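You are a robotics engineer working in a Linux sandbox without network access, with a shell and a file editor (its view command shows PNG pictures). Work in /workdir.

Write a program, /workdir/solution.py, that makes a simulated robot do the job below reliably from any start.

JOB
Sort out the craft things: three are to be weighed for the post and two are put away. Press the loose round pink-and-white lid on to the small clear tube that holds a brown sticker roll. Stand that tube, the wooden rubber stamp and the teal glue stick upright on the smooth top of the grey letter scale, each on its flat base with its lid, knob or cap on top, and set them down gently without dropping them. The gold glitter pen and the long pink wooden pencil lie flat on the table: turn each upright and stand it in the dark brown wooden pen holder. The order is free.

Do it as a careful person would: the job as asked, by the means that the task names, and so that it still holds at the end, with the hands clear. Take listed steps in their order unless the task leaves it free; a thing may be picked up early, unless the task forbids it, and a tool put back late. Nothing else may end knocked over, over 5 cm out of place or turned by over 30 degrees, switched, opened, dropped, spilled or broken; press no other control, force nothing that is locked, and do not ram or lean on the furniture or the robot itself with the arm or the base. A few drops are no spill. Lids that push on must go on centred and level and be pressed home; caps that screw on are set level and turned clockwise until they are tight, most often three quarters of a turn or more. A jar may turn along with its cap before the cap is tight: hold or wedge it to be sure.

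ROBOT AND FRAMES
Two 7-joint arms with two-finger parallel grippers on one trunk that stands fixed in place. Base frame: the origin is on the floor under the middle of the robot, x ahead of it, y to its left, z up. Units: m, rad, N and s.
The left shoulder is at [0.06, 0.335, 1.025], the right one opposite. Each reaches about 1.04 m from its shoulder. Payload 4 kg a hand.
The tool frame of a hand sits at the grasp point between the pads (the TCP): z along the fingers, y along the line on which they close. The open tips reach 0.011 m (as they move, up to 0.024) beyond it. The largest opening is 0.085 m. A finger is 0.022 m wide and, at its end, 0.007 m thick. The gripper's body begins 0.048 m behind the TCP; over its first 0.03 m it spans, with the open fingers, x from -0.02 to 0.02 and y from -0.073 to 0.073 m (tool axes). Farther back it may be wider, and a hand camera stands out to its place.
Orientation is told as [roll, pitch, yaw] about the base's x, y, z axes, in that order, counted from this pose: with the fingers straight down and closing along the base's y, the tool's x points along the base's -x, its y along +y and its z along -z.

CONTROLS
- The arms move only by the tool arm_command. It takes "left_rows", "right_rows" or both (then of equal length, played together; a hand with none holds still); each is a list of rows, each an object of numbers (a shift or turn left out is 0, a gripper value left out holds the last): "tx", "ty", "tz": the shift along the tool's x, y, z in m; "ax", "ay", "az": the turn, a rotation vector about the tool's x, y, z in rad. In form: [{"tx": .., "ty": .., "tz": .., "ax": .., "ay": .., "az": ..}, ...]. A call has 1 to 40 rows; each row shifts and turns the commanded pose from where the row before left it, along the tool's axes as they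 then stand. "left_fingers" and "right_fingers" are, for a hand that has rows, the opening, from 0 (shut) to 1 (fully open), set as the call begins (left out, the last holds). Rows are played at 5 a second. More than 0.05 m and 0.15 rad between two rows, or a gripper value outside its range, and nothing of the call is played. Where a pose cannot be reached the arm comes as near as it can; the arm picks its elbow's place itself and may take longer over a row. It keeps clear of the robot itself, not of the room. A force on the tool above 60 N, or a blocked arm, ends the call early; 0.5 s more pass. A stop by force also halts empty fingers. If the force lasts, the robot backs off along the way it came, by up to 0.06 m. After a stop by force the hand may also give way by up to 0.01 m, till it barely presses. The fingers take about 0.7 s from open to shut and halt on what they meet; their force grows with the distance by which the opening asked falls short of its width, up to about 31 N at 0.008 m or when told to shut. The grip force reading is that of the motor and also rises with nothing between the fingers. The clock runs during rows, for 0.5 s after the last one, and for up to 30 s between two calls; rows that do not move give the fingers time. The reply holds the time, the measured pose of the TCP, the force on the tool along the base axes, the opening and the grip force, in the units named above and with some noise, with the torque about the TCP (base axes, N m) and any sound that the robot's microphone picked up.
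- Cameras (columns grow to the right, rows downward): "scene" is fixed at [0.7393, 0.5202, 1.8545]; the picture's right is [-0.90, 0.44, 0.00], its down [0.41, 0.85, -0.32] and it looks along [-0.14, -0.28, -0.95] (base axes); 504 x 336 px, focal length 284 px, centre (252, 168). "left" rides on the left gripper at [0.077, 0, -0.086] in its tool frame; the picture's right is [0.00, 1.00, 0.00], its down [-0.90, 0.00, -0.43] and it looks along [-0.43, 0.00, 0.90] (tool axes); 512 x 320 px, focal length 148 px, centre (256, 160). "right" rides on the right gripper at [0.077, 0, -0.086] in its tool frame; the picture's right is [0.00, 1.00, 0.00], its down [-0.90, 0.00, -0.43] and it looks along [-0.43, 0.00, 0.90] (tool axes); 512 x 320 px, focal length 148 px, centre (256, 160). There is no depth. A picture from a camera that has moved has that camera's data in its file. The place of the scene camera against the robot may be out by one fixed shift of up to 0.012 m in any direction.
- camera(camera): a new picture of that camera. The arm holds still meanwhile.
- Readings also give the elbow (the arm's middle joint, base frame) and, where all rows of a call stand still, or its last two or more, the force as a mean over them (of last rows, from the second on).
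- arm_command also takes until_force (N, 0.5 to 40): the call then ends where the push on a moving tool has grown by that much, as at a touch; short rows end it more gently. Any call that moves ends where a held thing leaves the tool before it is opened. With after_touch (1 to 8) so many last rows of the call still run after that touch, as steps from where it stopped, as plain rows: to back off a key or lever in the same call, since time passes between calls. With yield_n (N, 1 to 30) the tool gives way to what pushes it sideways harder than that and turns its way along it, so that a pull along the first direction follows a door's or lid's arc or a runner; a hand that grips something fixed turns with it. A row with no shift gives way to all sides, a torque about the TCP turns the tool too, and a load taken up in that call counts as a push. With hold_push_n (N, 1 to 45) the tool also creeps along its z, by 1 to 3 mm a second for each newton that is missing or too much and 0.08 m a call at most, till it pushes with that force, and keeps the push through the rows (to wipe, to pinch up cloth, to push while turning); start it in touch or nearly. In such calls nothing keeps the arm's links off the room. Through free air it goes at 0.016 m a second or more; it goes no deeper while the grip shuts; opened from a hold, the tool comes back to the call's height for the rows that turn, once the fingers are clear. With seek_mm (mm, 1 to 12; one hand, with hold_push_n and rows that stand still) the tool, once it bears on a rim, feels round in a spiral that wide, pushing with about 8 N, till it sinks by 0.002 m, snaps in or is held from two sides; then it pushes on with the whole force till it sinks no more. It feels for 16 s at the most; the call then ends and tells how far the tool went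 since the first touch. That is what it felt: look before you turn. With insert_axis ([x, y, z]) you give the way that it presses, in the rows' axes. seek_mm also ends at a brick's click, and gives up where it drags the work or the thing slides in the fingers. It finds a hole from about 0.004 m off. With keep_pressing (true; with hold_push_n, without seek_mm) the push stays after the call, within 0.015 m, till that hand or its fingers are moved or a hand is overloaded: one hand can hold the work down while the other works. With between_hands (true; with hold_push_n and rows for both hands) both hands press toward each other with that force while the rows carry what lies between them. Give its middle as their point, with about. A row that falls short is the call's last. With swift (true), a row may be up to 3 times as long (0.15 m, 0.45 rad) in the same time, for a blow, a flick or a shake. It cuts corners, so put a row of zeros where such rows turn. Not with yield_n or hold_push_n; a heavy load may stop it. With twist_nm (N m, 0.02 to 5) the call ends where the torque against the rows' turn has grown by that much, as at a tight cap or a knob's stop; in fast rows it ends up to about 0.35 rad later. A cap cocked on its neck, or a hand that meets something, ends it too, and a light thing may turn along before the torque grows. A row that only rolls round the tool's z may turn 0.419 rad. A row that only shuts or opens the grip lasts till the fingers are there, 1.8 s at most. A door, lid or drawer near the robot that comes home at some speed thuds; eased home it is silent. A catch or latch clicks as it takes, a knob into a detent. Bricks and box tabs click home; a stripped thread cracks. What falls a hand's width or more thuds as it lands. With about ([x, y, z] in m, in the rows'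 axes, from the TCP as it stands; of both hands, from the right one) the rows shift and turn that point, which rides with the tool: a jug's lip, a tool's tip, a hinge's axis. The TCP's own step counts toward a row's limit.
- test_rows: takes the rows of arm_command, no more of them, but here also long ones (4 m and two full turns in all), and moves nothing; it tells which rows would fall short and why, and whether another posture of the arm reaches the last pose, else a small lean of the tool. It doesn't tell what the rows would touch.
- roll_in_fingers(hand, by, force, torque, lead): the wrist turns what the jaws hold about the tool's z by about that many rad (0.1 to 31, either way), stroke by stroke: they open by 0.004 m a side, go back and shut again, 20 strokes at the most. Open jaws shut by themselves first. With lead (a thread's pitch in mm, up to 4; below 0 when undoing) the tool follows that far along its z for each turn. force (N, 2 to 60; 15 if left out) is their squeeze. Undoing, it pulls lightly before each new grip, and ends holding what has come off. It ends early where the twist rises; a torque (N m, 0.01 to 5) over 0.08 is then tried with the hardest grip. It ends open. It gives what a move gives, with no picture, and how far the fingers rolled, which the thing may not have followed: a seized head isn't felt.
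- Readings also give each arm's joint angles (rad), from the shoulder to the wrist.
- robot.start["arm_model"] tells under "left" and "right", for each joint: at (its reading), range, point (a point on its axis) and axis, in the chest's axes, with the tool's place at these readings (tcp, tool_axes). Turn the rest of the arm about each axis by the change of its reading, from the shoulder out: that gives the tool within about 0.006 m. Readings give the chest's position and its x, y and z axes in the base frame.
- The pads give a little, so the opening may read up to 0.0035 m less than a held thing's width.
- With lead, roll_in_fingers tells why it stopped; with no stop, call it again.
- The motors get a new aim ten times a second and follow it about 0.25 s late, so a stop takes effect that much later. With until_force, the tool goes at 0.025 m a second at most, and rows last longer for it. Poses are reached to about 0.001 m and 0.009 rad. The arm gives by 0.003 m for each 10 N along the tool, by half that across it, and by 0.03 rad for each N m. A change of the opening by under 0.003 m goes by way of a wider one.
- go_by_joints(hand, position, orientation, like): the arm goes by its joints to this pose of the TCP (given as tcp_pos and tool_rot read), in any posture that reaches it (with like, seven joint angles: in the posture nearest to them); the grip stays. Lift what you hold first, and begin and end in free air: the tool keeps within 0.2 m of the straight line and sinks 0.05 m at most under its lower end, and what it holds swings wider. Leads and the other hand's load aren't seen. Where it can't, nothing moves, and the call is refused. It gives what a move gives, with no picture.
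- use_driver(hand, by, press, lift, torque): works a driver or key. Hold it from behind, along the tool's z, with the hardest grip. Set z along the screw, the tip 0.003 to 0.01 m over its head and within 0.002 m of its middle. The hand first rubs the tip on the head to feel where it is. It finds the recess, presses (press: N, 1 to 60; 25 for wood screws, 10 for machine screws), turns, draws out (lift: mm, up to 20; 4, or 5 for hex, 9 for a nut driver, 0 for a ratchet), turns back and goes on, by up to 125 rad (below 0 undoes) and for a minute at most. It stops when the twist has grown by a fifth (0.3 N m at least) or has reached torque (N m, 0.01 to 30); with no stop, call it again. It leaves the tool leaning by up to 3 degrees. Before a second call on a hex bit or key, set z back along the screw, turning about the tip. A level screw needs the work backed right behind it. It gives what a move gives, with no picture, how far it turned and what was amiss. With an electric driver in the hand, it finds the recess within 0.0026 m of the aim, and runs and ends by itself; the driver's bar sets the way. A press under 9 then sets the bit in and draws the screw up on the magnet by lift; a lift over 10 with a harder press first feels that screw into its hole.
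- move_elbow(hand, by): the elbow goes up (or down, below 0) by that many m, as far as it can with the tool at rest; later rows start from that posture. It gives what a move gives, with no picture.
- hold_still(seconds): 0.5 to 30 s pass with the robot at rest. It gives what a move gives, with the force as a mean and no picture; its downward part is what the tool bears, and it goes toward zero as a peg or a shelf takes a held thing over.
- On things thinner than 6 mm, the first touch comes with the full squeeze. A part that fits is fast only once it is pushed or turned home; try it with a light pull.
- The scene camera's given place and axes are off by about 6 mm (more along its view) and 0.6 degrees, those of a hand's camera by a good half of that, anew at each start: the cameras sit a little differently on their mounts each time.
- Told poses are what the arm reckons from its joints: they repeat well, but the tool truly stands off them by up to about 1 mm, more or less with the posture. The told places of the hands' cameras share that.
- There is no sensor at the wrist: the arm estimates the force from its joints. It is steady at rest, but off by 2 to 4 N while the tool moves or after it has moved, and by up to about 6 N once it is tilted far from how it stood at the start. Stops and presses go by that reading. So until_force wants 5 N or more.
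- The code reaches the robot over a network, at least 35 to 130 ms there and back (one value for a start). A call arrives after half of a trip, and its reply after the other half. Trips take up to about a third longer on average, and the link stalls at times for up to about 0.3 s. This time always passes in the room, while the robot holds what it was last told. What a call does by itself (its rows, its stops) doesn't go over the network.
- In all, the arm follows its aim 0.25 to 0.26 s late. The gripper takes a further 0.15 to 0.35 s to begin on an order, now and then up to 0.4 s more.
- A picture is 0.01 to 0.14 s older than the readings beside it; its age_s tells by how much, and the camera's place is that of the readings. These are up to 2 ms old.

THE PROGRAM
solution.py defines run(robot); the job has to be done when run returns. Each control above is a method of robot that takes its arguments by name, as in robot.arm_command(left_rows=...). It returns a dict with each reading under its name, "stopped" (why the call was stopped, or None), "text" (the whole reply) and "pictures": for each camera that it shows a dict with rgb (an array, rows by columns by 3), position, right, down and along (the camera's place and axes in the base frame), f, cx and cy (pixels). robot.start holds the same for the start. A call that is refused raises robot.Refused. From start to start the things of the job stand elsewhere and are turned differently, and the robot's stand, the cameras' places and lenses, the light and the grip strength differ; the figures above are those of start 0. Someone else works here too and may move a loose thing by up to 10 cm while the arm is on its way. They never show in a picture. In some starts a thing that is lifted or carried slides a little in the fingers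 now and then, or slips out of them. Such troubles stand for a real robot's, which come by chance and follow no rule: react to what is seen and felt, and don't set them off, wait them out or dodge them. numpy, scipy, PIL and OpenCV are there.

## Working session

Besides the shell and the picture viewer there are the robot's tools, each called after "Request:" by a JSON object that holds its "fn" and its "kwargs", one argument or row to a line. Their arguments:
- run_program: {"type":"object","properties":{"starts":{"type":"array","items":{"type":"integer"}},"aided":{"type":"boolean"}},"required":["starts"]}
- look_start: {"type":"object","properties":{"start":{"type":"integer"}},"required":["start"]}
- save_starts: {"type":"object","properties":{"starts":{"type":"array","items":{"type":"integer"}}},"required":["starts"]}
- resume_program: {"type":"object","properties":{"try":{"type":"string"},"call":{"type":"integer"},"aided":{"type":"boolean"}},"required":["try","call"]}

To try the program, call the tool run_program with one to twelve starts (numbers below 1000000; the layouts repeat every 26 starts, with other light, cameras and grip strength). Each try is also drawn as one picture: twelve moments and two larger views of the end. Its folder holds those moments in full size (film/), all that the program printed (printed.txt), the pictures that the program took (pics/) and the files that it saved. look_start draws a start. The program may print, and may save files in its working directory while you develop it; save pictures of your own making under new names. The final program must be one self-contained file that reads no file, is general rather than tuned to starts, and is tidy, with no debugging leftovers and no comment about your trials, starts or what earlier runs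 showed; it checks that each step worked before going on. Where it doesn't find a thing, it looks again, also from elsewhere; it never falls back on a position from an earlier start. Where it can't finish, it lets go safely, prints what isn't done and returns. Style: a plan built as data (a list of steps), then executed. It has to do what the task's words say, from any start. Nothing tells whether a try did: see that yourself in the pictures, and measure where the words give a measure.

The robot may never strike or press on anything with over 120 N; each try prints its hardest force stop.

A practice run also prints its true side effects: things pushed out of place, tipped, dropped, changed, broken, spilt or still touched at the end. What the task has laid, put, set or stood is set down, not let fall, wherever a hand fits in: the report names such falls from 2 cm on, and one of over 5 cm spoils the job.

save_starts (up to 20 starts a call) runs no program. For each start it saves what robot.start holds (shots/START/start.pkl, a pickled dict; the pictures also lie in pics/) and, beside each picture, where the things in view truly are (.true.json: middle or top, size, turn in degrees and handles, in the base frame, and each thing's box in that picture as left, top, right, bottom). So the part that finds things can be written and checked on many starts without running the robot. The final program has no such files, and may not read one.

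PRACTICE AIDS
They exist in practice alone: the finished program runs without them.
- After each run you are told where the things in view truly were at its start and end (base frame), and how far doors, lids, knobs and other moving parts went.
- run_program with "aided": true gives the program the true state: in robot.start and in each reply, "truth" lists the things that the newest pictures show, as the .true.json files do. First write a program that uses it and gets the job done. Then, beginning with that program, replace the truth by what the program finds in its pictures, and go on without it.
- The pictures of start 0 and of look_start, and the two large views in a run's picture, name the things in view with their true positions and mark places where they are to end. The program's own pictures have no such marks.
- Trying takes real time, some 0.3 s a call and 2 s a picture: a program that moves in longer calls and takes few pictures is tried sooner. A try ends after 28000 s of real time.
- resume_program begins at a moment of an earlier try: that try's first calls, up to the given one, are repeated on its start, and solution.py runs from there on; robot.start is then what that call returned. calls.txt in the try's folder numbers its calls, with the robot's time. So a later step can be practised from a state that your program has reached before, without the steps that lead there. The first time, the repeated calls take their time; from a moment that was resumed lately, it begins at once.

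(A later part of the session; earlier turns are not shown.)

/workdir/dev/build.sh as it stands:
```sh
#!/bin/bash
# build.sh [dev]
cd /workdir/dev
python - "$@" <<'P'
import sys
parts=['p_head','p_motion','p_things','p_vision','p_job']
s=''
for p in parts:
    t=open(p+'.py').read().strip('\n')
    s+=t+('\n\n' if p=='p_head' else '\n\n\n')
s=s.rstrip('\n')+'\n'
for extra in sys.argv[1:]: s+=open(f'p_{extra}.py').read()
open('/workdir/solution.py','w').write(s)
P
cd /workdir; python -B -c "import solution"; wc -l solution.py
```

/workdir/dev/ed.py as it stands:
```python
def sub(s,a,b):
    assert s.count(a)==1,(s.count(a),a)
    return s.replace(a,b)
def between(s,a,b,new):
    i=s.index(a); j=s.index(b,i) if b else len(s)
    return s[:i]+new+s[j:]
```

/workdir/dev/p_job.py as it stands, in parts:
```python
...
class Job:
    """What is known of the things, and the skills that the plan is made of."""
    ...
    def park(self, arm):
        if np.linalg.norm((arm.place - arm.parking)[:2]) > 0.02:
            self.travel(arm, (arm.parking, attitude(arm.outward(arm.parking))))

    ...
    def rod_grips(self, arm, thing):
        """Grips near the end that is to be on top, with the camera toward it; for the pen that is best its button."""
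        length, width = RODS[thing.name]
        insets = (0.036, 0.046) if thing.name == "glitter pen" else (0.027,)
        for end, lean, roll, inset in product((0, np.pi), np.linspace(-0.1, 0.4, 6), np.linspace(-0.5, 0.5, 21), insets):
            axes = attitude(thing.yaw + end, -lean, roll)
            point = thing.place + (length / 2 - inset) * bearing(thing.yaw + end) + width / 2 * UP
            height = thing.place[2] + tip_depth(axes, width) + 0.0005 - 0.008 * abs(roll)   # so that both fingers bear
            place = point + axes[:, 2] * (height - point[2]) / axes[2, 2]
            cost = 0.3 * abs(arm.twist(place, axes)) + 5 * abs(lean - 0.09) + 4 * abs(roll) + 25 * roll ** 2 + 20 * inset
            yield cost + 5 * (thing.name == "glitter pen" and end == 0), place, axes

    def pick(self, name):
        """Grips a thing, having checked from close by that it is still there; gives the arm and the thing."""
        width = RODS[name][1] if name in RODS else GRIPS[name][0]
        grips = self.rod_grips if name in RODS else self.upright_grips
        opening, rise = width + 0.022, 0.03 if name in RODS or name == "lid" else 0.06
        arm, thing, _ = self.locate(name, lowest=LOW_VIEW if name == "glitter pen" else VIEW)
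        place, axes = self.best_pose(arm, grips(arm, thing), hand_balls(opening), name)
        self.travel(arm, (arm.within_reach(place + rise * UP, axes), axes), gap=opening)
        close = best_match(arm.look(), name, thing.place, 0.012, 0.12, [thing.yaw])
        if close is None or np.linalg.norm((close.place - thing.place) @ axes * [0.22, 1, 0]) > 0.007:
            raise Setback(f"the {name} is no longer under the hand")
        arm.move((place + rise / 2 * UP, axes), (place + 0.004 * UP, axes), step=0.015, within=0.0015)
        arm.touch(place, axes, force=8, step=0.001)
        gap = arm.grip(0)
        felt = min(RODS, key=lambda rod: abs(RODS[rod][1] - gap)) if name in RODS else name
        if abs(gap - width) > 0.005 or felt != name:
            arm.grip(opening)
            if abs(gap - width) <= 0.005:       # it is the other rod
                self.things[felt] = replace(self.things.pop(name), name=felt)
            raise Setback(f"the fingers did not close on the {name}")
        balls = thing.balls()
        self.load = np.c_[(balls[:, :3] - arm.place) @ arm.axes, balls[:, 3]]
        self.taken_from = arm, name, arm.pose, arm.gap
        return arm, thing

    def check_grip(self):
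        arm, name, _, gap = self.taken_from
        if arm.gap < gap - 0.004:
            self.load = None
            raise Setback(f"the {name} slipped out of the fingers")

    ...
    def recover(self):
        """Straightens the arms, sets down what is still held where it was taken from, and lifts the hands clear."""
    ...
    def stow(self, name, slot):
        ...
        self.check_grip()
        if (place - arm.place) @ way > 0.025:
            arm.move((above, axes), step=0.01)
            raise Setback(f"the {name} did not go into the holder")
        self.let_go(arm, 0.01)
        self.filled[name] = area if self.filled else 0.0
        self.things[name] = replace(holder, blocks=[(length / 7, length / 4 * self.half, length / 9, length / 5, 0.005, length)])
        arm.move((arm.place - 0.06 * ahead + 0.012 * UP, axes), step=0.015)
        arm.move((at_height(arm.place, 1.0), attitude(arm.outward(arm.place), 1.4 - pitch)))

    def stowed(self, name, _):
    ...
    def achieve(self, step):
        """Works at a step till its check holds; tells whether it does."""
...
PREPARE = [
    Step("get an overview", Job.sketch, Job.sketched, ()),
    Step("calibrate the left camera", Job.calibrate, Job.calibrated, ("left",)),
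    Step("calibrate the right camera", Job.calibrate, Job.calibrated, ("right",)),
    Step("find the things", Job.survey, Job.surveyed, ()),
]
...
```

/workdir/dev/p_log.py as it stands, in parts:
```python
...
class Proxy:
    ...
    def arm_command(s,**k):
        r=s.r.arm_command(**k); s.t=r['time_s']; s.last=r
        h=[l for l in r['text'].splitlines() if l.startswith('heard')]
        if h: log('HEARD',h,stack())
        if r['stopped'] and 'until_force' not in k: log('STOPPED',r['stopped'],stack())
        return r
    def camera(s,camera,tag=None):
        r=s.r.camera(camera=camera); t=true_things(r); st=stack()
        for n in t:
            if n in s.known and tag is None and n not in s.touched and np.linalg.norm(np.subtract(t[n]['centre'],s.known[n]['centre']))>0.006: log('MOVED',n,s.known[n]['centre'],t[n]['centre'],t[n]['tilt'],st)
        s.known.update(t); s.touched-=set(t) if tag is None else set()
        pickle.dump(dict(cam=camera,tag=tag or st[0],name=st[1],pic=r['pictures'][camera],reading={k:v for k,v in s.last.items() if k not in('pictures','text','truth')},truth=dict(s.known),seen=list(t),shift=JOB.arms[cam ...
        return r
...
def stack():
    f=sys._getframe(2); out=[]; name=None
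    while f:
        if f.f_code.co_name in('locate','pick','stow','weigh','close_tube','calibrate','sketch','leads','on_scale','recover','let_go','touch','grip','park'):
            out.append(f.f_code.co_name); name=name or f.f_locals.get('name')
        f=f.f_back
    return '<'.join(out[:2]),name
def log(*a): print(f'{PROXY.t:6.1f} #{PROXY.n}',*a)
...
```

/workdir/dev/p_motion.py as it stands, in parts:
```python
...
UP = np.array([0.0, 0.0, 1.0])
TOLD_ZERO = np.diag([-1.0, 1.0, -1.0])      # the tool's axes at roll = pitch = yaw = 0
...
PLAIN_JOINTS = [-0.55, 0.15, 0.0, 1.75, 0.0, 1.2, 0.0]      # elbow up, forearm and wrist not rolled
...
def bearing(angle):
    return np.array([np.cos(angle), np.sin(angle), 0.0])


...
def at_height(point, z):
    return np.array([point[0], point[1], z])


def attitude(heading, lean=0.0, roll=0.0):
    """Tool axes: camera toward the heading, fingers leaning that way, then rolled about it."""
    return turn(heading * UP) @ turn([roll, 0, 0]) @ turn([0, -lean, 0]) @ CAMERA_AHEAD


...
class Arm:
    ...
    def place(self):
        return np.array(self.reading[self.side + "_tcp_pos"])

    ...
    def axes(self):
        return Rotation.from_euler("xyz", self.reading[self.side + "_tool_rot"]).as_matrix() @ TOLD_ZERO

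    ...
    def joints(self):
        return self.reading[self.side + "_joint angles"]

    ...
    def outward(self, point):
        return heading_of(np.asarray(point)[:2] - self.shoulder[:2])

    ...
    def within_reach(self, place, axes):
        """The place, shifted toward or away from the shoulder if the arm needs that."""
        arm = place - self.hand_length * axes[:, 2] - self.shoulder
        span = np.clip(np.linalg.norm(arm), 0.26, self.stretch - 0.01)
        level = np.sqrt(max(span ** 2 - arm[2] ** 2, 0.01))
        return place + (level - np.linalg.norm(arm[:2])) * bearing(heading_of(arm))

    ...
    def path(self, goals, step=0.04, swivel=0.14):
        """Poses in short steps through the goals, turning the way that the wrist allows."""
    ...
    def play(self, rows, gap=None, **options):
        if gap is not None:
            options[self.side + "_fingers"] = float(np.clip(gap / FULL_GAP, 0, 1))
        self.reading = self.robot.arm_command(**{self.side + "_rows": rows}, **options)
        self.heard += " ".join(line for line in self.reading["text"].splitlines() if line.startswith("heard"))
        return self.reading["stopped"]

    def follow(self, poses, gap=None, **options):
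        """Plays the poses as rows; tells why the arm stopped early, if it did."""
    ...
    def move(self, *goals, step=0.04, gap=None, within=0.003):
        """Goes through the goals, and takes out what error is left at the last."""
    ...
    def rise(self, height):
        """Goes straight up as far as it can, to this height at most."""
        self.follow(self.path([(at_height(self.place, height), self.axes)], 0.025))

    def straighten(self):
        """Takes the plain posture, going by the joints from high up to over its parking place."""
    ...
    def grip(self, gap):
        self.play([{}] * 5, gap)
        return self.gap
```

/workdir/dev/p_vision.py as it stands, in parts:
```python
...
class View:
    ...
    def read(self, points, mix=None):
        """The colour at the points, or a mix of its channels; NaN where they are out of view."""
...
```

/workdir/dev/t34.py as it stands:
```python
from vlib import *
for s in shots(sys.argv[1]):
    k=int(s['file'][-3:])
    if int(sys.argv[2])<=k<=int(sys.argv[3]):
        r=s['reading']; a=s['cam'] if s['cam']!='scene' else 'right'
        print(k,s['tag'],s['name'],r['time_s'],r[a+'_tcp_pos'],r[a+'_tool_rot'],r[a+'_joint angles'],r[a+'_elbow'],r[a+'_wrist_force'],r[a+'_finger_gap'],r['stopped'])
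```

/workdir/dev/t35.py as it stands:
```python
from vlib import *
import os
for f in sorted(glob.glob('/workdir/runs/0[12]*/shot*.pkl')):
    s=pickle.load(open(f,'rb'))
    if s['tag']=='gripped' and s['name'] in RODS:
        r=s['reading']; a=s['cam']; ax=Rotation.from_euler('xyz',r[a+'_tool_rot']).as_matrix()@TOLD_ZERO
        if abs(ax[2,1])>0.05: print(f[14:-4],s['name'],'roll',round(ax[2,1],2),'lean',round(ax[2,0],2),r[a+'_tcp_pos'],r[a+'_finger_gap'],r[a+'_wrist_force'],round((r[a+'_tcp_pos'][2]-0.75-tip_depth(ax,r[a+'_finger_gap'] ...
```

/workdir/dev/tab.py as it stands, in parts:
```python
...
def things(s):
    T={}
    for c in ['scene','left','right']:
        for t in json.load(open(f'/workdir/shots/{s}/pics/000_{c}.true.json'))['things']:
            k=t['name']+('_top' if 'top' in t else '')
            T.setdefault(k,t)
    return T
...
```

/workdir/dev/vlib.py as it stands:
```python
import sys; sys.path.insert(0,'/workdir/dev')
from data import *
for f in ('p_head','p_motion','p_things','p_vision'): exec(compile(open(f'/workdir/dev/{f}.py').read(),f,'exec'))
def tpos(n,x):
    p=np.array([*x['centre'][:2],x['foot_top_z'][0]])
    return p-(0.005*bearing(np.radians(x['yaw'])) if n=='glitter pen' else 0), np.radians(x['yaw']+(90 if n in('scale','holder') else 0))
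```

Request:
{"fn": "resume_program", "kwargs": {
  "try": "020_start42",
  "call": 279,
  "aided": true
}}

```text
start 42: the program ran to its end; ended at 1247 s after 449 calls; force stops 0; side effects: none; picture: runs/022_start42/film.png
truly, at the start (base frame, m): sticker tube middle [0.65, -0.07, 0.776], turned -90.0 degrees; rubber stamp middle [0.793, 0.41, 0.789], turned -57.0 degrees; letter scale pan top [0.698, 0.1, 0.768], turned -90.0 degrees; glue stick middle [0.625, 0.506, 0.798], turned 6.0 degrees; glitter pen middle [0.561, -0.376, 0.756], turned -62.0 degrees; pen holder top [0.73, -0.2, 0.753], turned -90.0 degrees; pencil middle [0.792, 0.584, 0.754], turned -72.0 degrees; sticker roll middle [0.65, -0.07, 0.776], turned -90.0 degrees; letter scale tare button middle [0.594, 0.045, 0.769], slid to -0.0 (shut 0.0, open 0.002); book charm pen middle [0.738, -0.21, 0.828], turned -160.0 degrees; letter scale middle [0.68, 0.1, 0.759], turned -90.0 degrees; gel pen middle [0.74, -0.233, 0.824], turned 170.0 degrees; pen holder middle [0.73, -0.2, 0.789], turned -90.0 degrees; sticker tube lid middle [0.75, -0.07, 0.753], turned -90.0 degrees
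truly, at the end (base frame, m): sticker tube middle [0.699, 0.06, 0.794], turned -83.0 degrees; rubber stamp middle [0.724, 0.122, 0.807], turned -81.0 degrees; letter scale pan top [0.698, 0.1, 0.768], turned -90.0 degrees; glue stick middle [0.66, 0.131, 0.816], turned -29.0 degrees; glitter pen middle [0.736, -0.17, 0.82], turned -162.0 degrees; pen holder top [0.729, -0.2, 0.753], turned -89.0 degrees; pencil middle [0.747, -0.182, 0.846], turned 15.0 degrees; pen button middle [0.757, -0.164, 0.891], slid to -0.0 (shut 0.0, open 0.004); book charm pen middle [0.737, -0.209, 0.828], turned -157.0 degrees; gel pen middle [0.74, -0.233, 0.824], turned 170.0 degrees; pen holder middle [0.729, -0.2, 0.789], turned -89.0 degrees; bear sticky note pack middle [0.876, -0.18, 0.752], turned -90.0 degrees; cat index tab pack middle [0.896, -0.257, 0.752], turned -89.0 degrees; wrapped craft mat middle [0.881, -0.089, 0.751], turned -91.0 degrees; sticker tube lid middle [0.699, 0.06, 0.824], turned -83.0 degrees; floral ruler middle [0.9, -0.308, 0.751], turned -89.0 degrees
truly, parts that move: letter scale tare button slides from 0 (shut) to 2 (open) mm: -0 at the start, -0 to -0 on the way, -0 at the end; stapler arm turns from 0 (shut) to 9 (open) degrees: -0 at the start, -0 to -0 on the way, -0 at the end; top pedestal drawer slides from 0 (shut) to 455 (open) mm: 0 at the start, 0 to 0 on the way, 0 at the end; label printer lid turns from 0 (shut) to 105 (open) degrees: -0 at the start, -0 to -0 on the way, -0 at the end; badge press plunger slides from 0 (shut) to 46 (open) mm: -0 at the start, -0 to -0 on the way, -0 at the end; pen button slides from 0 (shut) to 4 (open) mm: -0 at the start, -0 to -0 on the way, -0 at the end; print key slides from 0 (shut) to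 2 (open) mm: -0 at the start, -0 to -0 on the way, -0 at the end; printer power key slides from 0 (shut) to 2 (open) mm: -0 at the start, -0 to -0 on the way, -0 at the end
```

```bash
cd /workdir/dev; cat ../runs/022_start42/out.txt | cut -c1-200 | tail -22; OMP_NUM_THREADS=1 python t35.py | grep 022
```

```text
 564.7 #10 loc holder right [-2.4  0.4] -0.3
 564.7 #10 warm 459 [('gli', [7, 30, 31], 84, -162.0), ('cha', [8, -9, 39], 74, -158.0)]
 805.9 #76 BADLOC tube left [255.9 286.5] 0
 808.4 #77 loc pencil left [-0.6 -0.4] 0.4
1136.3 #182 loc holder right [-2.9  0.5] -0.6
1136.3 #182 warm 488 [('gli', [7, 30, 31], 84, -162.0), ('cha', [8, -9, 39], 74, -158.0)]
1143.3 #183 loc pencil left [-0.9 -0.3] 0.5
stand the pencil in the holder: the fingers did not close on the pencil
1164.3 #185 loc holder right [-2.5  0.9] -0.7
1164.3 #185 warm 500 [('gli', [7, 30, 31], 84, -162.0), ('cha', [8, -9, 39], 74, -158.0)]
1171.1 #186 loc pencil left [-0.8 -0.2] 0.4
stand the pencil in the holder: the fingers did not close on the pencil
1192.4 #188 loc holder right [-2.5  0.8] -0.7
1192.4 #188 warm 505 [('gli', [7, 30, 31], 84, -162.0), ('cha', [8, -9, 39], 74, -158.0)]
1199.3 #189 loc pencil left [-1.   0.6] 0.6
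1208.9 #191 held pencil gripped gap 0.0067 [-69.7  -0.3  31. ] [0.837, 0.599, 0.754] tilt 149
1211.3 #192 held pencil check gap 0.0067 [-69.9  -0.8  31.9] [0.838, 0.599, 0.783] tilt 149
1222.4 #193 held pencil check gap 0.0067 [-70.2   0.9  32.2] [0.758, -0.177, 1.008] tilt 96
1231.2 #194 held pencil check gap 0.0067 [-70.4   1.7  32.6] [0.734, -0.184, 0.851] tilt 95
stand the pencil in the holder: it found no way there; nothing moved
1246.9 #195 loc holder right [-2.3  0.2] -1.2
1246.9 #195 warm 865 [('gli', [7, 30, 31], 84, -162.0), ('pen', [18, 18, 57], 101, 15.0), ('cha', [8, -9, 39], 74, -157.0)]
016_start27/shot022 glitter pen roll 0.3 lean 0.1 [0.7034, -0.3862, 0.7783] 0.0108 [3.6, 0.8, -0.8] 0.6
022_start42/shot190 pencil roll -0.35 lean -0.1 [0.8498, 0.5271, 0.7761] 0.0067 [-3.5, -1.5, 4.0] -1.0
```

```bash
cd /workdir/dev; export OMP_NUM_THREADS=1; python t34.py 022_start42 183 196 | cut -c1-260; tail -22 ../runs/022_start42/calls.txt | tr '\n' ';'; grep -n -E " 11(4|5)[0-9]\." ../runs/022_start42/calls.txt | tr '\n' ';'
```

```text
183 pick<stow pencil 1147.5 [0.8498, 0.5278, 0.8071] [-0.358, -0.091, 1.902] [-0.347, 1.351, -0.864, 0.476, 1.058, 1.169, 1.19] [0.443, 0.476, 1.122] [0.2, 1.4, -0.5] 0.0292 None
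184 locate<stow holder 1164.3 [0.6893, -0.1989, 0.8983] [0.003, 0.442, 3.136] [0.731, 0.768, 0.822, 1.546, -0.759, 0.672, 0.326] [0.2849, -0.1381, 1.324] [-1.4, -0.7, -0.5] 0.0853 None
185 locate<pick pencil 1171.1 [0.7999, 0.5879, 0.8986] [0.002, 0.442, -2.855] [-0.576, 1.065, -0.693, 0.845, 0.716, 0.958, -0.262] [0.3631, 0.535, 1.2321] [-0.7, 0.4, -1.3] 0.0853 None
186 pick<stow pencil 1175.5 [0.8494, 0.5281, 0.8056] [-0.354, -0.096, 1.899] [-0.332, 1.337, -0.761, 0.473, 0.955, 1.152, 1.213] [0.4441, 0.47, 1.1272] [-0.6, 0.5, -1.4] 0.0296 None
187 locate<stow holder 1192.4 [0.6903, -0.2001, 0.8985] [-0.002, 0.438, 3.123] [0.726, 0.77, 0.82, 1.539, -0.756, 0.679, 0.311] [0.2862, -0.139, 1.3241] [-0.8, -1.3, -0.2] 0.0853 None
188 locate<pick pencil 1199.3 [0.7994, 0.5888, 0.8965] [0.003, 0.442, -2.85] [-0.548, 1.045, -0.588, 0.85, 0.606, 0.927, -0.222] [0.366, 0.524, 1.239] [0.4, 0.0, -0.7] 0.0853 None
189 pick<stow pencil 1203.8 [0.8495, 0.5288, 0.8064] [-0.349, -0.101, 1.892] [-0.314, 1.33, -0.681, 0.456, 0.871, 1.148, 1.244] [0.4458, 0.4632, 1.129] [-0.7, 0.7, -1.1] 0.0288 None
190 gripped pencil 1208.9 [0.8498, 0.5271, 0.7761] [-0.354, -0.096, 1.899] [-0.321, 1.356, -0.661, 0.497, 0.874, 1.086, 1.206] [0.4471, 0.4659, 1.1179] [-3.5, -1.5, 4.0] 0.0067 None
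191 check pencil 1211.3 [0.8502, 0.5266, 0.8058] [-0.354, -0.096, 1.899] [-0.314, 1.325, -0.665, 0.468, 0.857, 1.136, 1.229] [0.4451, 0.462, 1.1309] [-0.5, 0.9, -0.9] 0.0067 None
192 check pencil 1222.4 [0.756, -0.1536, 1.0816] [0.756, 1.335, 2.979] [0.274, 0.846, -0.297, 1.344, 0.942, -0.501, -0.724] [0.364, 0.25, 1.3048] [-1.5, 2.4, -2.7] 0.0067 None
193 check pencil 1231.2 [0.7323, -0.1595, 0.9246] [0.773, 1.337, 2.997] [0.346, 1.072, -0.202, 1.464, 0.642, -0.792, -0.367] [0.409, 0.2102, 1.2271] [-0.6, 2.9, -0.4] 0.0067 None
194 locate holder 1246.9 [0.6888, -0.1996, 0.8964] [0.009, 0.442, 3.135] [0.728, 0.768, 0.812, 1.548, -0.744, 0.663, 0.311] [0.2849, -0.1389, 1.3238] [-0.8, -1.1, 0.4] 0.0853 None
706 1203.9 s camera;707 1205.1 s arm_command;708 1206.7 s arm_command;709 1208.9 s arm_command;710 1209.0 s camera;711 1210.5 s arm_command;712 1211.3 s arm_command;713 1211.4 s camera;714 1220.4 s arm_command;715 1222.4 s arm_command;716 1222.5 s camera;717 1224.2 s arm_command;718 1231.2 s arm_command;719 1231.3 s camera;720 1233.3 s arm_command;721 1234.9 s arm_command;722 1236.7 s arm_command;723 1238.1 s arm_command;724 1242.7 s arm_command;725 1243.5 s arm_command;726 1246.9 s arm_command;727 1247.0 s camera;676:676 1140.0 s arm_command;677:677 1143.3 s arm_command;678:678 1143.5 s camera;679:679 1147.5 s arm_command;680:680 1147.6 s camera;681:681 1148.8 s arm_command;682:682 1150.8 s arm_command;683:683 1153.0 s arm_command;684:684 1155.2 s arm_command;685:685 1156.9 s arm_command;
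```

```bash
cd /workdir/dev; cat > p_exp.py <<'E'


import sys
def run(robot):
    sys.stdout=open('out.txt','w',buffering=1)
    job=Job(robot); arm=max(job.arms.values(),key=lambda a:a.place[0])
    def show(t): print(t,arm.reading['time_s'],arm.place,np.round(arm.joints,2),arm.reading['stopped'])
    show('start')
    if abs(arm.joints[6]) > 2.9:
        arm.play([{"az": float(-0.1 * np.sign(arm.sense * arm.joints[6]))}] * 2); show('eased')
    arm.rise(1.1); show('risen')
    def go(p,lean):
        angles = Rotation.from_matrix(attitude(arm.outward(p),lean) @ TOLD_ZERO).as_euler("xyz")
        try:
            arm.reading=robot.go_by_joints(hand=arm.side,position=list(map(float,p)),orientation=angles.tolist(),like=PLAIN_JOINTS); show(('OK',p,lean)); print(arm.reading['text'].splitlines()[-4:]); return True
        except robot.Refused as e: print('refused',p,lean,e)
    P=arm.place
    for p,lean in ((P,0),(at_height(arm.parking,1.1),0),(P,0.6),(P,1.0),(at_height(arm.parking,1.0),0),(P-0.15*bearing(arm.outward(P)),0)):
        if go(p,lean): break
E
./build.sh exp
```

```text
1028 solution.py
```

Request:
{"fn": "resume_program", "kwargs": {
  "try": "020_start40",
  "call": 98
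}}

```text
start 40: the program ran to its end; ended at 173 s after 8 calls; force stops 0; side effects: pen glitter is still touched; picture: runs/023_start40/film.png
truly, at the start (base frame, m): sticker tube middle [0.65, -0.12, 0.776], turned -90.0 degrees; rubber stamp middle [0.784, 0.379, 0.789], turned -147.0 degrees; letter scale pan top [0.698, 0.05, 0.768], turned -90.0 degrees; glue stick middle [0.619, 0.173, 0.798], turned -158.0 degrees; glitter pen middle [0.692, -0.387, 0.756], turned 54.0 degrees; pen holder top [0.73, -0.25, 0.753], turned -90.0 degrees; pencil middle [0.573, 0.455, 0.754], turned -90.0 degrees; book charm pen middle [0.738, -0.26, 0.828], turned -160.0 degrees; sticker roll middle [0.65, -0.12, 0.776], turned -90.0 degrees; gel pen middle [0.74, -0.283, 0.824], turned 170.0 degrees; pen holder middle [0.73, -0.25, 0.789], turned -90.0 degrees; letter scale tare button middle [0.594, -0.005, 0.769], slid to -0.0 (shut 0.0, open 0.002); letter scale middle [0.68, 0.05, 0.759], turned -90.0 degrees; sticker tube lid middle [0.75, -0.12, 0.753], turned -90.0 degrees
truly, at the end (base frame, m): sticker tube middle [0.698, 0.01, 0.794], turned -82.0 degrees; rubber stamp middle [0.784, 0.379, 0.789], turned -147.0 degrees; letter scale pan top [0.698, 0.05, 0.768], turned -90.0 degrees; glue stick middle [0.619, 0.173, 0.798], turned -158.0 degrees; glitter pen middle [0.7, -0.344, 1.033], turned 22.0 degrees; pen holder top [0.73, -0.25, 0.753], turned -90.0 degrees; pencil middle [0.573, 0.455, 0.754], turned -90.0 degrees; gel pen middle [0.74, -0.283, 0.824], turned 170.0 degrees; book charm pen middle [0.738, -0.26, 0.828], turned -160.0 degrees; pen holder middle [0.73, -0.25, 0.789], turned -90.0 degrees; clear sticky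 note pack middle [0.867, -0.43, 0.752], turned -90.0 degrees; cat index tab pack middle [0.896, -0.307, 0.752], turned -89.0 degrees; floral ruler middle [0.9, -0.358, 0.751], turned -89.0 degrees; bear sticky note pack middle [0.876, -0.23, 0.752], turned -90.0 degrees; wrapped craft mat middle [0.881, -0.139, 0.751], turned -91.0 degrees; butterfly paper tag middle [0.982, -0.415, 0.751], its own corners [[0.947, -0.401, 0.75], [0.956, -0.443, 0.75], [1.017, -0.43, 0.751], [1.008, -0.388, 0.752]], 100% lying open
truly, parts that move: letter scale tare button slides from 0 (shut) to 2 (open) mm: -0 at the start, -0 to -0 on the way, -0 at the end
```

Request:
{"fn": "resume_program", "kwargs": {
  "try": "020_start40",
  "call": 97
}}

```text
start 40: the program ran to its end; ended at 175 s after 6 calls; force stops 0; side effects: pen glitter is still touched; picture: runs/024_start40/film.png
truly, at the start (base frame, m): sticker tube middle [0.65, -0.12, 0.776], turned -90.0 degrees; rubber stamp middle [0.784, 0.379, 0.789], turned -147.0 degrees; letter scale pan top [0.698, 0.05, 0.768], turned -90.0 degrees; glue stick middle [0.619, 0.173, 0.798], turned -158.0 degrees; glitter pen middle [0.692, -0.387, 0.756], turned 54.0 degrees; pen holder top [0.73, -0.25, 0.753], turned -90.0 degrees; pencil middle [0.573, 0.455, 0.754], turned -90.0 degrees; book charm pen middle [0.738, -0.26, 0.828], turned -160.0 degrees; sticker roll middle [0.65, -0.12, 0.776], turned -90.0 degrees; gel pen middle [0.74, -0.283, 0.824], turned 170.0 degrees; pen holder middle [0.73, -0.25, 0.789], turned -90.0 degrees; letter scale tare button middle [0.594, -0.005, 0.769], slid to -0.0 (shut 0.0, open 0.002); letter scale middle [0.68, 0.05, 0.759], turned -90.0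 degrees; sticker tube lid middle [0.75, -0.12, 0.753], turned -90.0 degrees
truly, at the end (base frame, m): sticker tube middle [0.698, 0.01, 0.794], turned -82.0 degrees; rubber stamp middle [0.784, 0.379, 0.789], turned -147.0 degrees; letter scale pan top [0.698, 0.05, 0.768], turned -90.0 degrees; glue stick middle [0.619, 0.173, 0.798], turned -158.0 degrees; glitter pen middle [0.339, -0.508, 0.981], turned -31.0 degrees; pen holder top [0.73, -0.25, 0.753], turned -90.0 degrees; pencil middle [0.573, 0.455, 0.754], turned -90.0 degrees
truly, parts that move: letter scale tare button slides from 0 (shut) to 2 (open) mm: -0 at the start, -0 to -0 on the way, -0 at the end; stapler arm turns from 0 (shut) to 9 (open) degrees: -0 at the start, -0 to -0 on the way, -0 at the end
```

```bash
cd /workdir/runs; cat 023_start40/out.txt 024_start40/out.txt | cut -c1-300
```

```text
start 169.2 [ 0.7158 -0.3351  0.9009] [-0.46  1.32 -1.68  1.13 -1.59 -1.64  3.06] None
eased 170.1 [ 0.7159 -0.3349  0.9014] [-0.46  1.31 -1.67  1.12 -1.6  -1.64  2.87] None
risen 172.2 [ 0.7154 -0.3351  1.0562] [-0.31  1.16 -1.9   0.76 -1.49 -1.93  3.06] None
refused [ 0.7154 -0.3351  1.0562] 0 it found no way there; nothing moved
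refused [ 0.36 -0.52  1.1 ] 0 it found no way there; nothing moved
refused [ 0.7154 -0.3351  1.0562] 0.6 it found no way there; nothing moved
refused [ 0.7154 -0.3351  1.0562] 1.0 it found no way there; nothing moved
refused [ 0.36 -0.52  1.  ] 0 it found no way there; nothing moved
refused [ 0.56540001 -0.33505438  1.0562    ] 0 it found no way there; nothing moved
start 164.0 [ 0.7462 -0.1998  1.0118] [ 0.91  1.    0.5   1.56 -1.54 -1.02  0.7 ] None
risen 165.3 [ 0.7461 -0.2002  1.0992] [ 0.91  0.84  0.51  1.54 -1.56 -1.01  0.89] None
refused [ 0.7461 -0.2002  1.0992] 0 it found no way there; nothing moved
refused [ 0.36 -0.52  1.1 ] 0 it found no way there; nothing moved
refused [ 0.7461 -0.2002  1.0992] 0.6 it found no way there; nothing moved
refused [ 0.7461 -0.2002  1.0992] 1.0 it found no way there; nothing moved
('OK', array([ 0.36, -0.52,  1.  ]), 0) 175.3 [ 0.3593 -0.5201  1.0003] [-0.6   0.16 -0.03  1.84  0.01  1.14  0.02] None
['right_joint angles: [-0.595, 0.162, -0.03, 1.836, 0.007, 1.141, 0.016]', 'right_elbow: [0.1131, -0.372, 1.44]', 'chest position: [-0.0, 0.0, 1.0247]', 'chest axes: [[1.0, 0.0, 0.0], [0.0, 1.0, 0.0], [0.0, 0.0, 1.0]]']
```

```bash
cd /workdir/dev; python - <<'E'
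from ed import *
s=open('p_motion.py').read()
s=between(s,'    def straighten','    def grip','''    def straighten(self):
        """Takes the plain posture: levels the hand high up, then goes by the joints to the parking place."""
        if abs(self.joints[6]) > 2.9:
            self.play([{"az": float(-0.1 * np.sign(self.sense * self.joints[6]))}] * 2)
        self.rise(1.0)
        heading = self.outward(self.parking)
        angles = Rotation.from_matrix(attitude(heading) @ TOLD_ZERO).as_euler("xyz")
        for height, lean in ((1.14, 1.3), (1.25, 0.9)):
            self.follow(self.path([(at_height(self.place, height), attitude(self.outward(self.place), lean))]))
            with suppress(self.robot.Refused):
                self.reading = self.robot.go_by_joints(hand=self.side, position=self.parking.tolist(),
                                                       orientation=angles.tolist(), like=PLAIN_JOINTS)
                self.yaw = heading
                return

''')
open('p_motion.py','w').write(s)
E
cat > p_exp.py <<'E'


import sys
def run(robot):
    sys.stdout=open('out.txt','w',buffering=1)
    job=Job(robot); arm=max(job.arms.values(),key=lambda a:a.place[0])
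    def show(t): print(t,arm.reading['time_s'],arm.place,np.round(arm.joints,2),arm.reading['stopped'],[l for l in arm.reading['text'].splitlines() if 'short' in l])
    f=arm.follow
    def g(*a,**k):
        r=f(*a,**k); show('follow'); return r
    arm.follow=g
    show('start'); arm.straighten(); show('end')
E
./build.sh exp
```

```text
1023 solution.py
```

Request:
{"fn": "resume_program", "kwargs": {
  "try": "020_start40",
  "call": 98
}}

```text
start 40: the program ran to its end; ended at 176 s after 6 calls; force stops 0; side effects: pen glitter is still touched; picture: runs/025_start40/film.png
truly, at the start (base frame, m): sticker tube middle [0.65, -0.12, 0.776], turned -90.0 degrees; rubber stamp middle [0.784, 0.379, 0.789], turned -147.0 degrees; letter scale pan top [0.698, 0.05, 0.768], turned -90.0 degrees; glue stick middle [0.619, 0.173, 0.798], turned -158.0 degrees; glitter pen middle [0.692, -0.387, 0.756], turned 54.0 degrees; pen holder top [0.73, -0.25, 0.753], turned -90.0 degrees; pencil middle [0.573, 0.455, 0.754], turned -90.0 degrees; book charm pen middle [0.738, -0.26, 0.828], turned -160.0 degrees; sticker roll middle [0.65, -0.12, 0.776], turned -90.0 degrees; gel pen middle [0.74, -0.283, 0.824], turned 170.0 degrees; pen holder middle [0.73, -0.25, 0.789], turned -90.0 degrees; letter scale tare button middle [0.594, -0.005, 0.769], slid to -0.0 (shut 0.0, open 0.002); letter scale middle [0.68, 0.05, 0.759], turned -90.0 degrees; sticker tube lid middle [0.75, -0.12, 0.753], turned -90.0 degrees
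truly, at the end (base frame, m): rubber stamp middle [0.784, 0.379, 0.789], turned -147.0 degrees; letter scale pan top [0.698, 0.05, 0.768], turned -90.0 degrees; glue stick middle [0.619, 0.173, 0.798], turned -158.0 degrees; glitter pen middle [0.718, -0.334, 1.22], turned 0.0 degrees; pen holder top [0.73, -0.25, 0.753], turned -90.0 degrees; pencil middle [0.573, 0.455, 0.754], turned -90.0 degrees; gel pen middle [0.74, -0.283, 0.824], turned 170.0 degrees; book charm pen middle [0.738, -0.26, 0.828], turned -160.0 degrees
truly, parts that move: letter scale tare button slides from 0 (shut) to 2 (open) mm: -0 at the start, -0 to -0 on the way, -0 at the end
```

```bash
cd /workdir/runs; cat 025_start40/out.txt | cut -c1-300
```

```text
start 169.2 [ 0.7158 -0.3351  0.9009] [-0.46  1.32 -1.68  1.13 -1.59 -1.64  3.06] None ['right hand out of reach, approached as far as the arm can: row 19 (row 19: joint 7 at its end (1 is at the shoulder); short by 0.009 m and 0.087 rad)']
follow 171.5 [ 0.7156 -0.3354  0.9996] [-0.4   1.18 -1.71  0.93 -1.66 -1.76  2.97] None []
follow 174.3 [ 0.716  -0.3357  1.1401] [-0.83  1.22 -1.89  1.97 -0.78 -1.28  1.8 ] None []
follow 175.7 [ 0.7161 -0.3353  1.2492] [-0.64  0.98 -2.08  1.28 -1.4  -1.54  2.39] None []
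end 175.7 [ 0.7161 -0.3353  1.2492] [-0.64  0.98 -2.08  1.28 -1.4  -1.54  2.39] None []
```

```bash
cd /workdir/dev; cat > p_exp.py <<'E'


import sys
def run(robot):
    sys.stdout=open('out.txt','w',buffering=1)
    job=Job(robot); arm=max(job.arms.values(),key=lambda a:a.place[0])
    def show(t): print(t,arm.reading['time_s'],arm.place,np.round(arm.joints,2),arm.reading[arm.side+'_elbow'],arm.reading['stopped'],[l for l in arm.reading['text'].splitlines() if 'short' in l or 'elbow ' in l])
    show('start')
    arm.play([{"az": float(-0.1 * np.sign(arm.sense * arm.joints[6]))}] * 2)
    arm.rise(1.0)
    arm.follow(arm.path([(at_height(arm.place, 1.14), attitude(arm.outward(arm.place), 1.3))])); show('level')
    for i in range(2):
        try: arm.reading=robot.move_elbow(hand=arm.side,by=0.3); show('elbow')
        except robot.Refused as e: print(e)
    angles = Rotation.from_matrix(attitude(arm.outward(arm.parking)) @ TOLD_ZERO).as_euler("xyz")
    try: arm.reading=robot.go_by_joints(hand=arm.side,position=arm.parking.tolist(),orientation=angles.tolist(),like=PLAIN_JOINTS); show('joints')
    except robot.Refused as e: print(e)
E
./build.sh exp
```

```text
1028 solution.py
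```

Request:
{"fn": "resume_program", "kwargs": {
  "try": "020_start40",
  "call": 98
}}

```text
start 40: the program ran to its end; ended at 185 s after 6 calls; force stops 0; side effects: pen glitter is still touched; picture: runs/026_start40/film.png
truly, at the start (base frame, m): sticker tube middle [0.65, -0.12, 0.776], turned -90.0 degrees; rubber stamp middle [0.784, 0.379, 0.789], turned -147.0 degrees; letter scale pan top [0.698, 0.05, 0.768], turned -90.0 degrees; glue stick middle [0.619, 0.173, 0.798], turned -158.0 degrees; glitter pen middle [0.692, -0.387, 0.756], turned 54.0 degrees; pen holder top [0.73, -0.25, 0.753], turned -90.0 degrees; pencil middle [0.573, 0.455, 0.754], turned -90.0 degrees; book charm pen middle [0.738, -0.26, 0.828], turned -160.0 degrees; sticker roll middle [0.65, -0.12, 0.776], turned -90.0 degrees; gel pen middle [0.74, -0.283, 0.824], turned 170.0 degrees; pen holder middle [0.73, -0.25, 0.789], turned -90.0 degrees; letter scale tare button middle [0.594, -0.005, 0.769], slid to -0.0 (shut 0.0, open 0.002); letter scale middle [0.68, 0.05, 0.759], turned -90.0 degrees; sticker tube lid middle [0.75, -0.12, 0.753], turned -90.0 degrees
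truly, at the end (base frame, m): rubber stamp middle [0.784, 0.379, 0.789], turned -147.0 degrees; letter scale pan top [0.698, 0.05, 0.768], turned -90.0 degrees; glue stick middle [0.619, 0.173, 0.798], turned -158.0 degrees; glitter pen middle [0.34, -0.508, 1.001], turned -31.0 degrees; pen holder top [0.73, -0.25, 0.753], turned -90.0 degrees; pencil middle [0.573, 0.455, 0.754], turned -90.0 degrees
truly, parts that move: letter scale tare button slides from 0 (shut) to 2 (open) mm: -0 at the start, -0 to -0 on the way, -0 at the end
```

```bash
cd /workdir/runs; cat 026_start40/out.txt | cut -c1-300
```

```text
start 169.2 [ 0.7158 -0.3351  0.9009] [-0.46  1.32 -1.68  1.13 -1.59 -1.64  3.06] [0.419, -0.521, 1.1338] None ['right hand out of reach, approached as far as the arm can: row 19 (row 19: joint 7 at its end (1 is at the shoulder); short by 0.009 m and 0.087 rad)']
level 174.3 [ 0.716  -0.3357  1.1401] [-0.83  1.22 -1.89  1.97 -0.78 -1.28  1.8 ] [0.315, -0.6301, 1.1741] None []
elbow 177.9 [ 0.7159 -0.3351  1.14  ] [-0.54  0.37 -0.68  1.98 -0.35 -0.48  0.5 ] [0.184, -0.4119, 1.4189] None []
elbow 179.1 [ 0.7159 -0.3349  1.1401] [-0.38  0.33 -0.46  1.98 -0.22 -0.46  0.32] [0.1811, -0.385, 1.424] None []
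joints 184.6 [ 0.3601 -0.52    1.0207] [-0.53  0.14  0.05  1.79 -0.    1.21  0.02] [0.1092, -0.365, 1.441] None []
```

```bash
cd /workdir/dev; python - <<'E'
from ed import *
s=open('p_motion.py').read()
s=between(s,'    def straighten','    def grip','''    def straighten(self):
        """Takes the plain posture: levels the hand high up, lifts the elbow and goes by the joints to park."""
        if abs(self.joints[6]) > 2.9:
            self.play([{"az": float(-0.1 * np.sign(self.sense * self.joints[6]))}] * 2)
        self.rise(1.0)
        self.follow(self.path([(at_height(self.place, 1.14), attitude(self.outward(self.place), 1.3))]))
        heading = self.outward(self.parking)
        angles = Rotation.from_matrix(attitude(heading) @ TOLD_ZERO).as_euler("xyz")
        with suppress(self.robot.Refused):
            self.reading = self.robot.move_elbow(hand=self.side, by=0.3)
        with suppress(self.robot.Refused):
            self.reading = self.robot.go_by_joints(hand=self.side, position=self.parking.tolist(),
                                                   orientation=angles.tolist(), like=PLAIN_JOINTS)
            self.yaw = heading

''')
open('p_motion.py','w').write(s)
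s=open('p_job.py').read()
s=sub(s,"+ 0.0005 - 0.008 * abs(roll)   #","+ 0.0005 - 0.006 * abs(roll)   #")
s=sub(s,'''        arm.move((place + rise / 2 * UP, axes), (place + 0.004 * UP, axes), step=0.015, within=0.0015)
''','''        slant = 0.011 * abs(axes[2, 1])         # the lower finger of a rolled hand rises by this as it shuts
        arm.move((place + rise / 2 * UP, axes), (place + (0.003 + slant) * UP, axes), step=0.015, within=0.0015)
        if slant > 0.001:
            arm.grip(width + 0.008)
''')
s=sub(s,'''        arm.move((at_height(arm.place, 1.0), attitude(arm.outward(arm.place), 1.4 - pitch)))
''','''        arm.straighten()
''')
open('p_job.py','w').write(s)
s=open('p_log.py').read()
s=sub(s,'''    def camera(s,''','''    def go_by_joints(s,**k):
        try: r=s.r.go_by_joints(**k)
        except s.Refused as e: log('NOJOINTS',k['hand'],e,JOB.arms[k['hand']].joints); raise
        s.t=r['time_s']; s.last=r
        if r['stopped']: log('STOPPED joints',r['stopped'])
        return r
    def camera(s,''')
s=sub(s,"        if r['stopped'] and 'until_force' not in k:","        if r['stopped'] and 'until_force' in k and 'pick' in stack()[0]: log('touched',stack())\n        if r['stopped'] and 'until_force' not in k:")
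s=sub(s,"        if h: log(","        w=[l for l in r['text'].splitlines() if 'out of reach' in l]\n        if w: log('SHORT',w[0][:150],stack())\n        if h: log(")
open('p_log.py','w').write(s)
E
cat > p_exp.py <<'E'


def run(robot):
    job=Job(robot)
    for step in PREPARE[:2]: job.achieve(step)
    job.things={k:v for k,v in job.things.items() if k in('scale','holder','pencil')}
    for i in range(4):
        try:
            arm,rod=job.pick('pencil'); print(arm.place,arm.axes[2].round(2),arm.reading['left_wrist_force'])
            arm.move((arm.within_reach(arm.place+0.03*UP,arm.axes),arm.axes),step=0.01); job.check_grip()
        except Setback as e: print(e,job.arms['left'].place)
        job.recover()
E
./build.sh exp log
```

```text
1113 solution.py
```

Request:
{"fn": "resume_program", "kwargs": {
  "try": "020_start42",
  "call": 279,
  "aided": true
}}

```text
start 42: the program ran to its end; ended at 618 s after 52 calls; force stops 0; side effects: none; picture: runs/027_start42/film.png
truly, at the start (base frame, m): sticker tube middle [0.65, -0.07, 0.776], turned -90.0 degrees; rubber stamp middle [0.793, 0.41, 0.789], turned -57.0 degrees; letter scale pan top [0.698, 0.1, 0.768], turned -90.0 degrees; glue stick middle [0.625, 0.506, 0.798], turned 6.0 degrees; glitter pen middle [0.561, -0.376, 0.756], turned -62.0 degrees; pen holder top [0.73, -0.2, 0.753], turned -90.0 degrees; pencil middle [0.792, 0.584, 0.754], turned -72.0 degrees; sticker roll middle [0.65, -0.07, 0.776], turned -90.0 degrees; letter scale tare button middle [0.594, 0.045, 0.769], slid to -0.0 (shut 0.0, open 0.002); book charm pen middle [0.738, -0.21, 0.828], turned -160.0 degrees; letter scale middle [0.68, 0.1, 0.759], turned -90.0 degrees; gel pen middle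 [0.74, -0.233, 0.824], turned 170.0 degrees; pen holder middle [0.73, -0.2, 0.789], turned -90.0 degrees; sticker tube lid middle [0.75, -0.07, 0.753], turned -90.0 degrees
truly, at the end (base frame, m): rubber stamp middle [0.724, 0.122, 0.807], turned -81.0 degrees; letter scale pan top [0.698, 0.1, 0.768], turned -90.0 degrees; glue stick middle [0.66, 0.131, 0.816], turned -29.0 degrees; glitter pen middle [0.737, -0.17, 0.82], turned -162.0 degrees; pen holder top [0.73, -0.2, 0.753], turned -90.0 degrees; pencil middle [0.867, 0.608, 0.753], turned -73.0 degrees; stapler arm middle [0.855, 0.788, 0.791], turned to -0.0 degrees (shut 0.0, open 9.0); stapler middle [0.855, 0.79, 0.766], turned -84.0 degrees; print key middle [1.033, 0.825, 0.82], slid to -0.0 (shut 0.0, open 0.002); ink pad middle [1.05, 0.532, 0.758], turned -90.0 degrees; rose badge blank middle [0.86, 0.925, 0.753], turned -90.0 degrees; printer power key middle [1.033, 0.875, 0.82], slid to -0.0 (shut 0.0, open 0.002); label printer middle [1.061, 0.85, 0.785], turned -90.0 degrees; label printer lid middle [1.115, 0.85, 0.823], turned to -0.0 degrees (shut 0.0, open 105.0); ink pad middle [1.05, 0.416, 0.758], turned -90.0 degrees; tape dispenser middle [0.96, 0.315, 0.786], turned -4.0 degrees
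truly, parts that move: letter scale tare button slides from 0 (shut) to 2 (open) mm: -0 at the start, -0 to -0 on the way, -0 at the end; stapler arm turns from 0 (shut) to 9 (open) degrees: -0 at the start, -0 to -0 on the way, -0 at the end; top pedestal drawer slides from 0 (shut) to 455 (open) mm: 0 at the start, 0 to 0 on the way, 0 at the end; label printer lid turns from 0 (shut) to 105 (open) degrees: -0 at the start, -0 to -0 on the way, -0 at the end; print key slides from 0 (shut) to 2 (open) mm: -0 at the start, -0 to -0 on the way, -0 at the end; printer power key slides from 0 (shut) to 2 (open) mm: -0 at the start, -0 to -0 on the way, -0 at the end
```

```bash
cd /workdir/runs; cat 027_start42/out.txt | cut -c1-200
```

```text
   0.0 #1 sketch ['glitter pen', 'tube', 'stamp', 'glue stick']
 527.4 #2 loc scale left [3.1 1.9] 0.3
 539.6 #5 shift left [0. 3. 0.]
 543.4 #6 loc pencil left [-0.8 -0.3] 0.5
 555.8 #7 STOPPED stopped in row 3 (left hand): the held thing left the tool; the commanded pose is now the measured one ('grip<pick', 'pencil')
the fingers did not close on the pencil [0.8497 0.5264 0.7797]
 563.2 #8 loc pencil left [-0.6  0.6] 0.4
the fingers did not close on the pencil [0.8556 0.532  0.7775]
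 583.1 #9 MOVED pencil [0.842, 0.6, 0.753] [0.852, 0.603, 0.753] 90 ('locate<pick', 'pencil')
 583.1 #10 loc pencil left [-1.3  0.1] 0.4
 595.0 #11 STOPPED stopped in row 3 (left hand): the held thing left the tool; the commanded pose is now the measured one ('grip<pick', 'pencil')
the fingers did not close on the pencil [0.8202 0.6686 0.7798]
 602.2 #11 MOVED pencil [0.852, 0.603, 0.753] [0.858, 0.605, 0.753] 30 ('locate<pick', 'pencil')
 602.2 #12 loc pencil left [-1.2  1.6] 0.6
the fingers did not close on the pencil [0.8274 0.6706 0.778 ]
```

```bash
cd /workdir/dev; ls; cat build.sh; cat rep.sh; wc -l p_*
```

```text
big_left.png
big_right.png
big_scene.png
build.sh
data.py
ed.py
mock.py
old_job.py
p_exp.py
p_eyes_truth.py
p_head.py
p_job.py
p_job.v1
p_job.v2
p_log.py
p_motion.py
p_things.py
p_vision.py
p_vision.v1
p_vision.v2
pens.pkl
prof.pkl
rep.sh
rods.pkl
rows.pkl
scenes0.png
scenes1.png
scenes2.png
sheet.py
t1.py
t10.py
t11.py
t12.py
t13.py
t14.py
t15.py
t16.py
t17.py
t18.py
t19.py
t2.py
t20.py
t21.py
t22.py
t23.py
t24.py
t25.py
t26.py
t27.py
t28.py
t29.py
t3.py
t30.py
t31.py
t32.py
t33.py
t34.py
t35.py
t36.py
t37.py
t38.py
t4.py
t5.py
t6.py
t7.py
t8.py
t9.py
tab.py
v.png
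v2.png
vlib.py
#!/bin/bash
# build.sh [dev]
cd /workdir/dev
python - "$@" <<'P'
import sys
parts=['p_head','p_motion','p_things','p_vision','p_job']
s=''
for p in parts:
    t=open(p+'.py').read().strip('\n')
    s+=t+('\n\n' if p=='p_head' else '\n\n\n')
s=s.rstrip('\n')+'\n'
for extra in sys.argv[1:]: s+=open(f'p_{extra}.py').read()
open('/workdir/solution.py','w').write(s)
P
cd /workdir; python -B -c "import solution"; wc -l solution.py
#!/bin/bash
for d in /workdir/runs/$1_*; do echo "== $(basename $d): warm $(grep warm $d/out.txt | awk '{printf "%d ",$4}') $(grep warm $d/out.txt | tail -1 | cut -d[ -f2- | tr -d "'()") lid $(grep 'lid pressed' $d/out.txt | sed 's/.*off tube//' | tr '\n' ' ')"; grep -v -E " (loc|held|warm|shift) |sketch \[\]|heard: snap|The job is done" $d/out.txt | cut -c1-170 | head -${2:-14}; done
    12 p_exp.py
    30 p_eyes_truth.py
    11 p_head.py
   401 p_job.py
   382 p_job.v1
   395 p_job.v2
    87 p_log.py
   238 p_motion.py
    60 p_things.py
   300 p_vision.py
   297 p_vision.v1
   297 p_vision.v2
  2510 total
```

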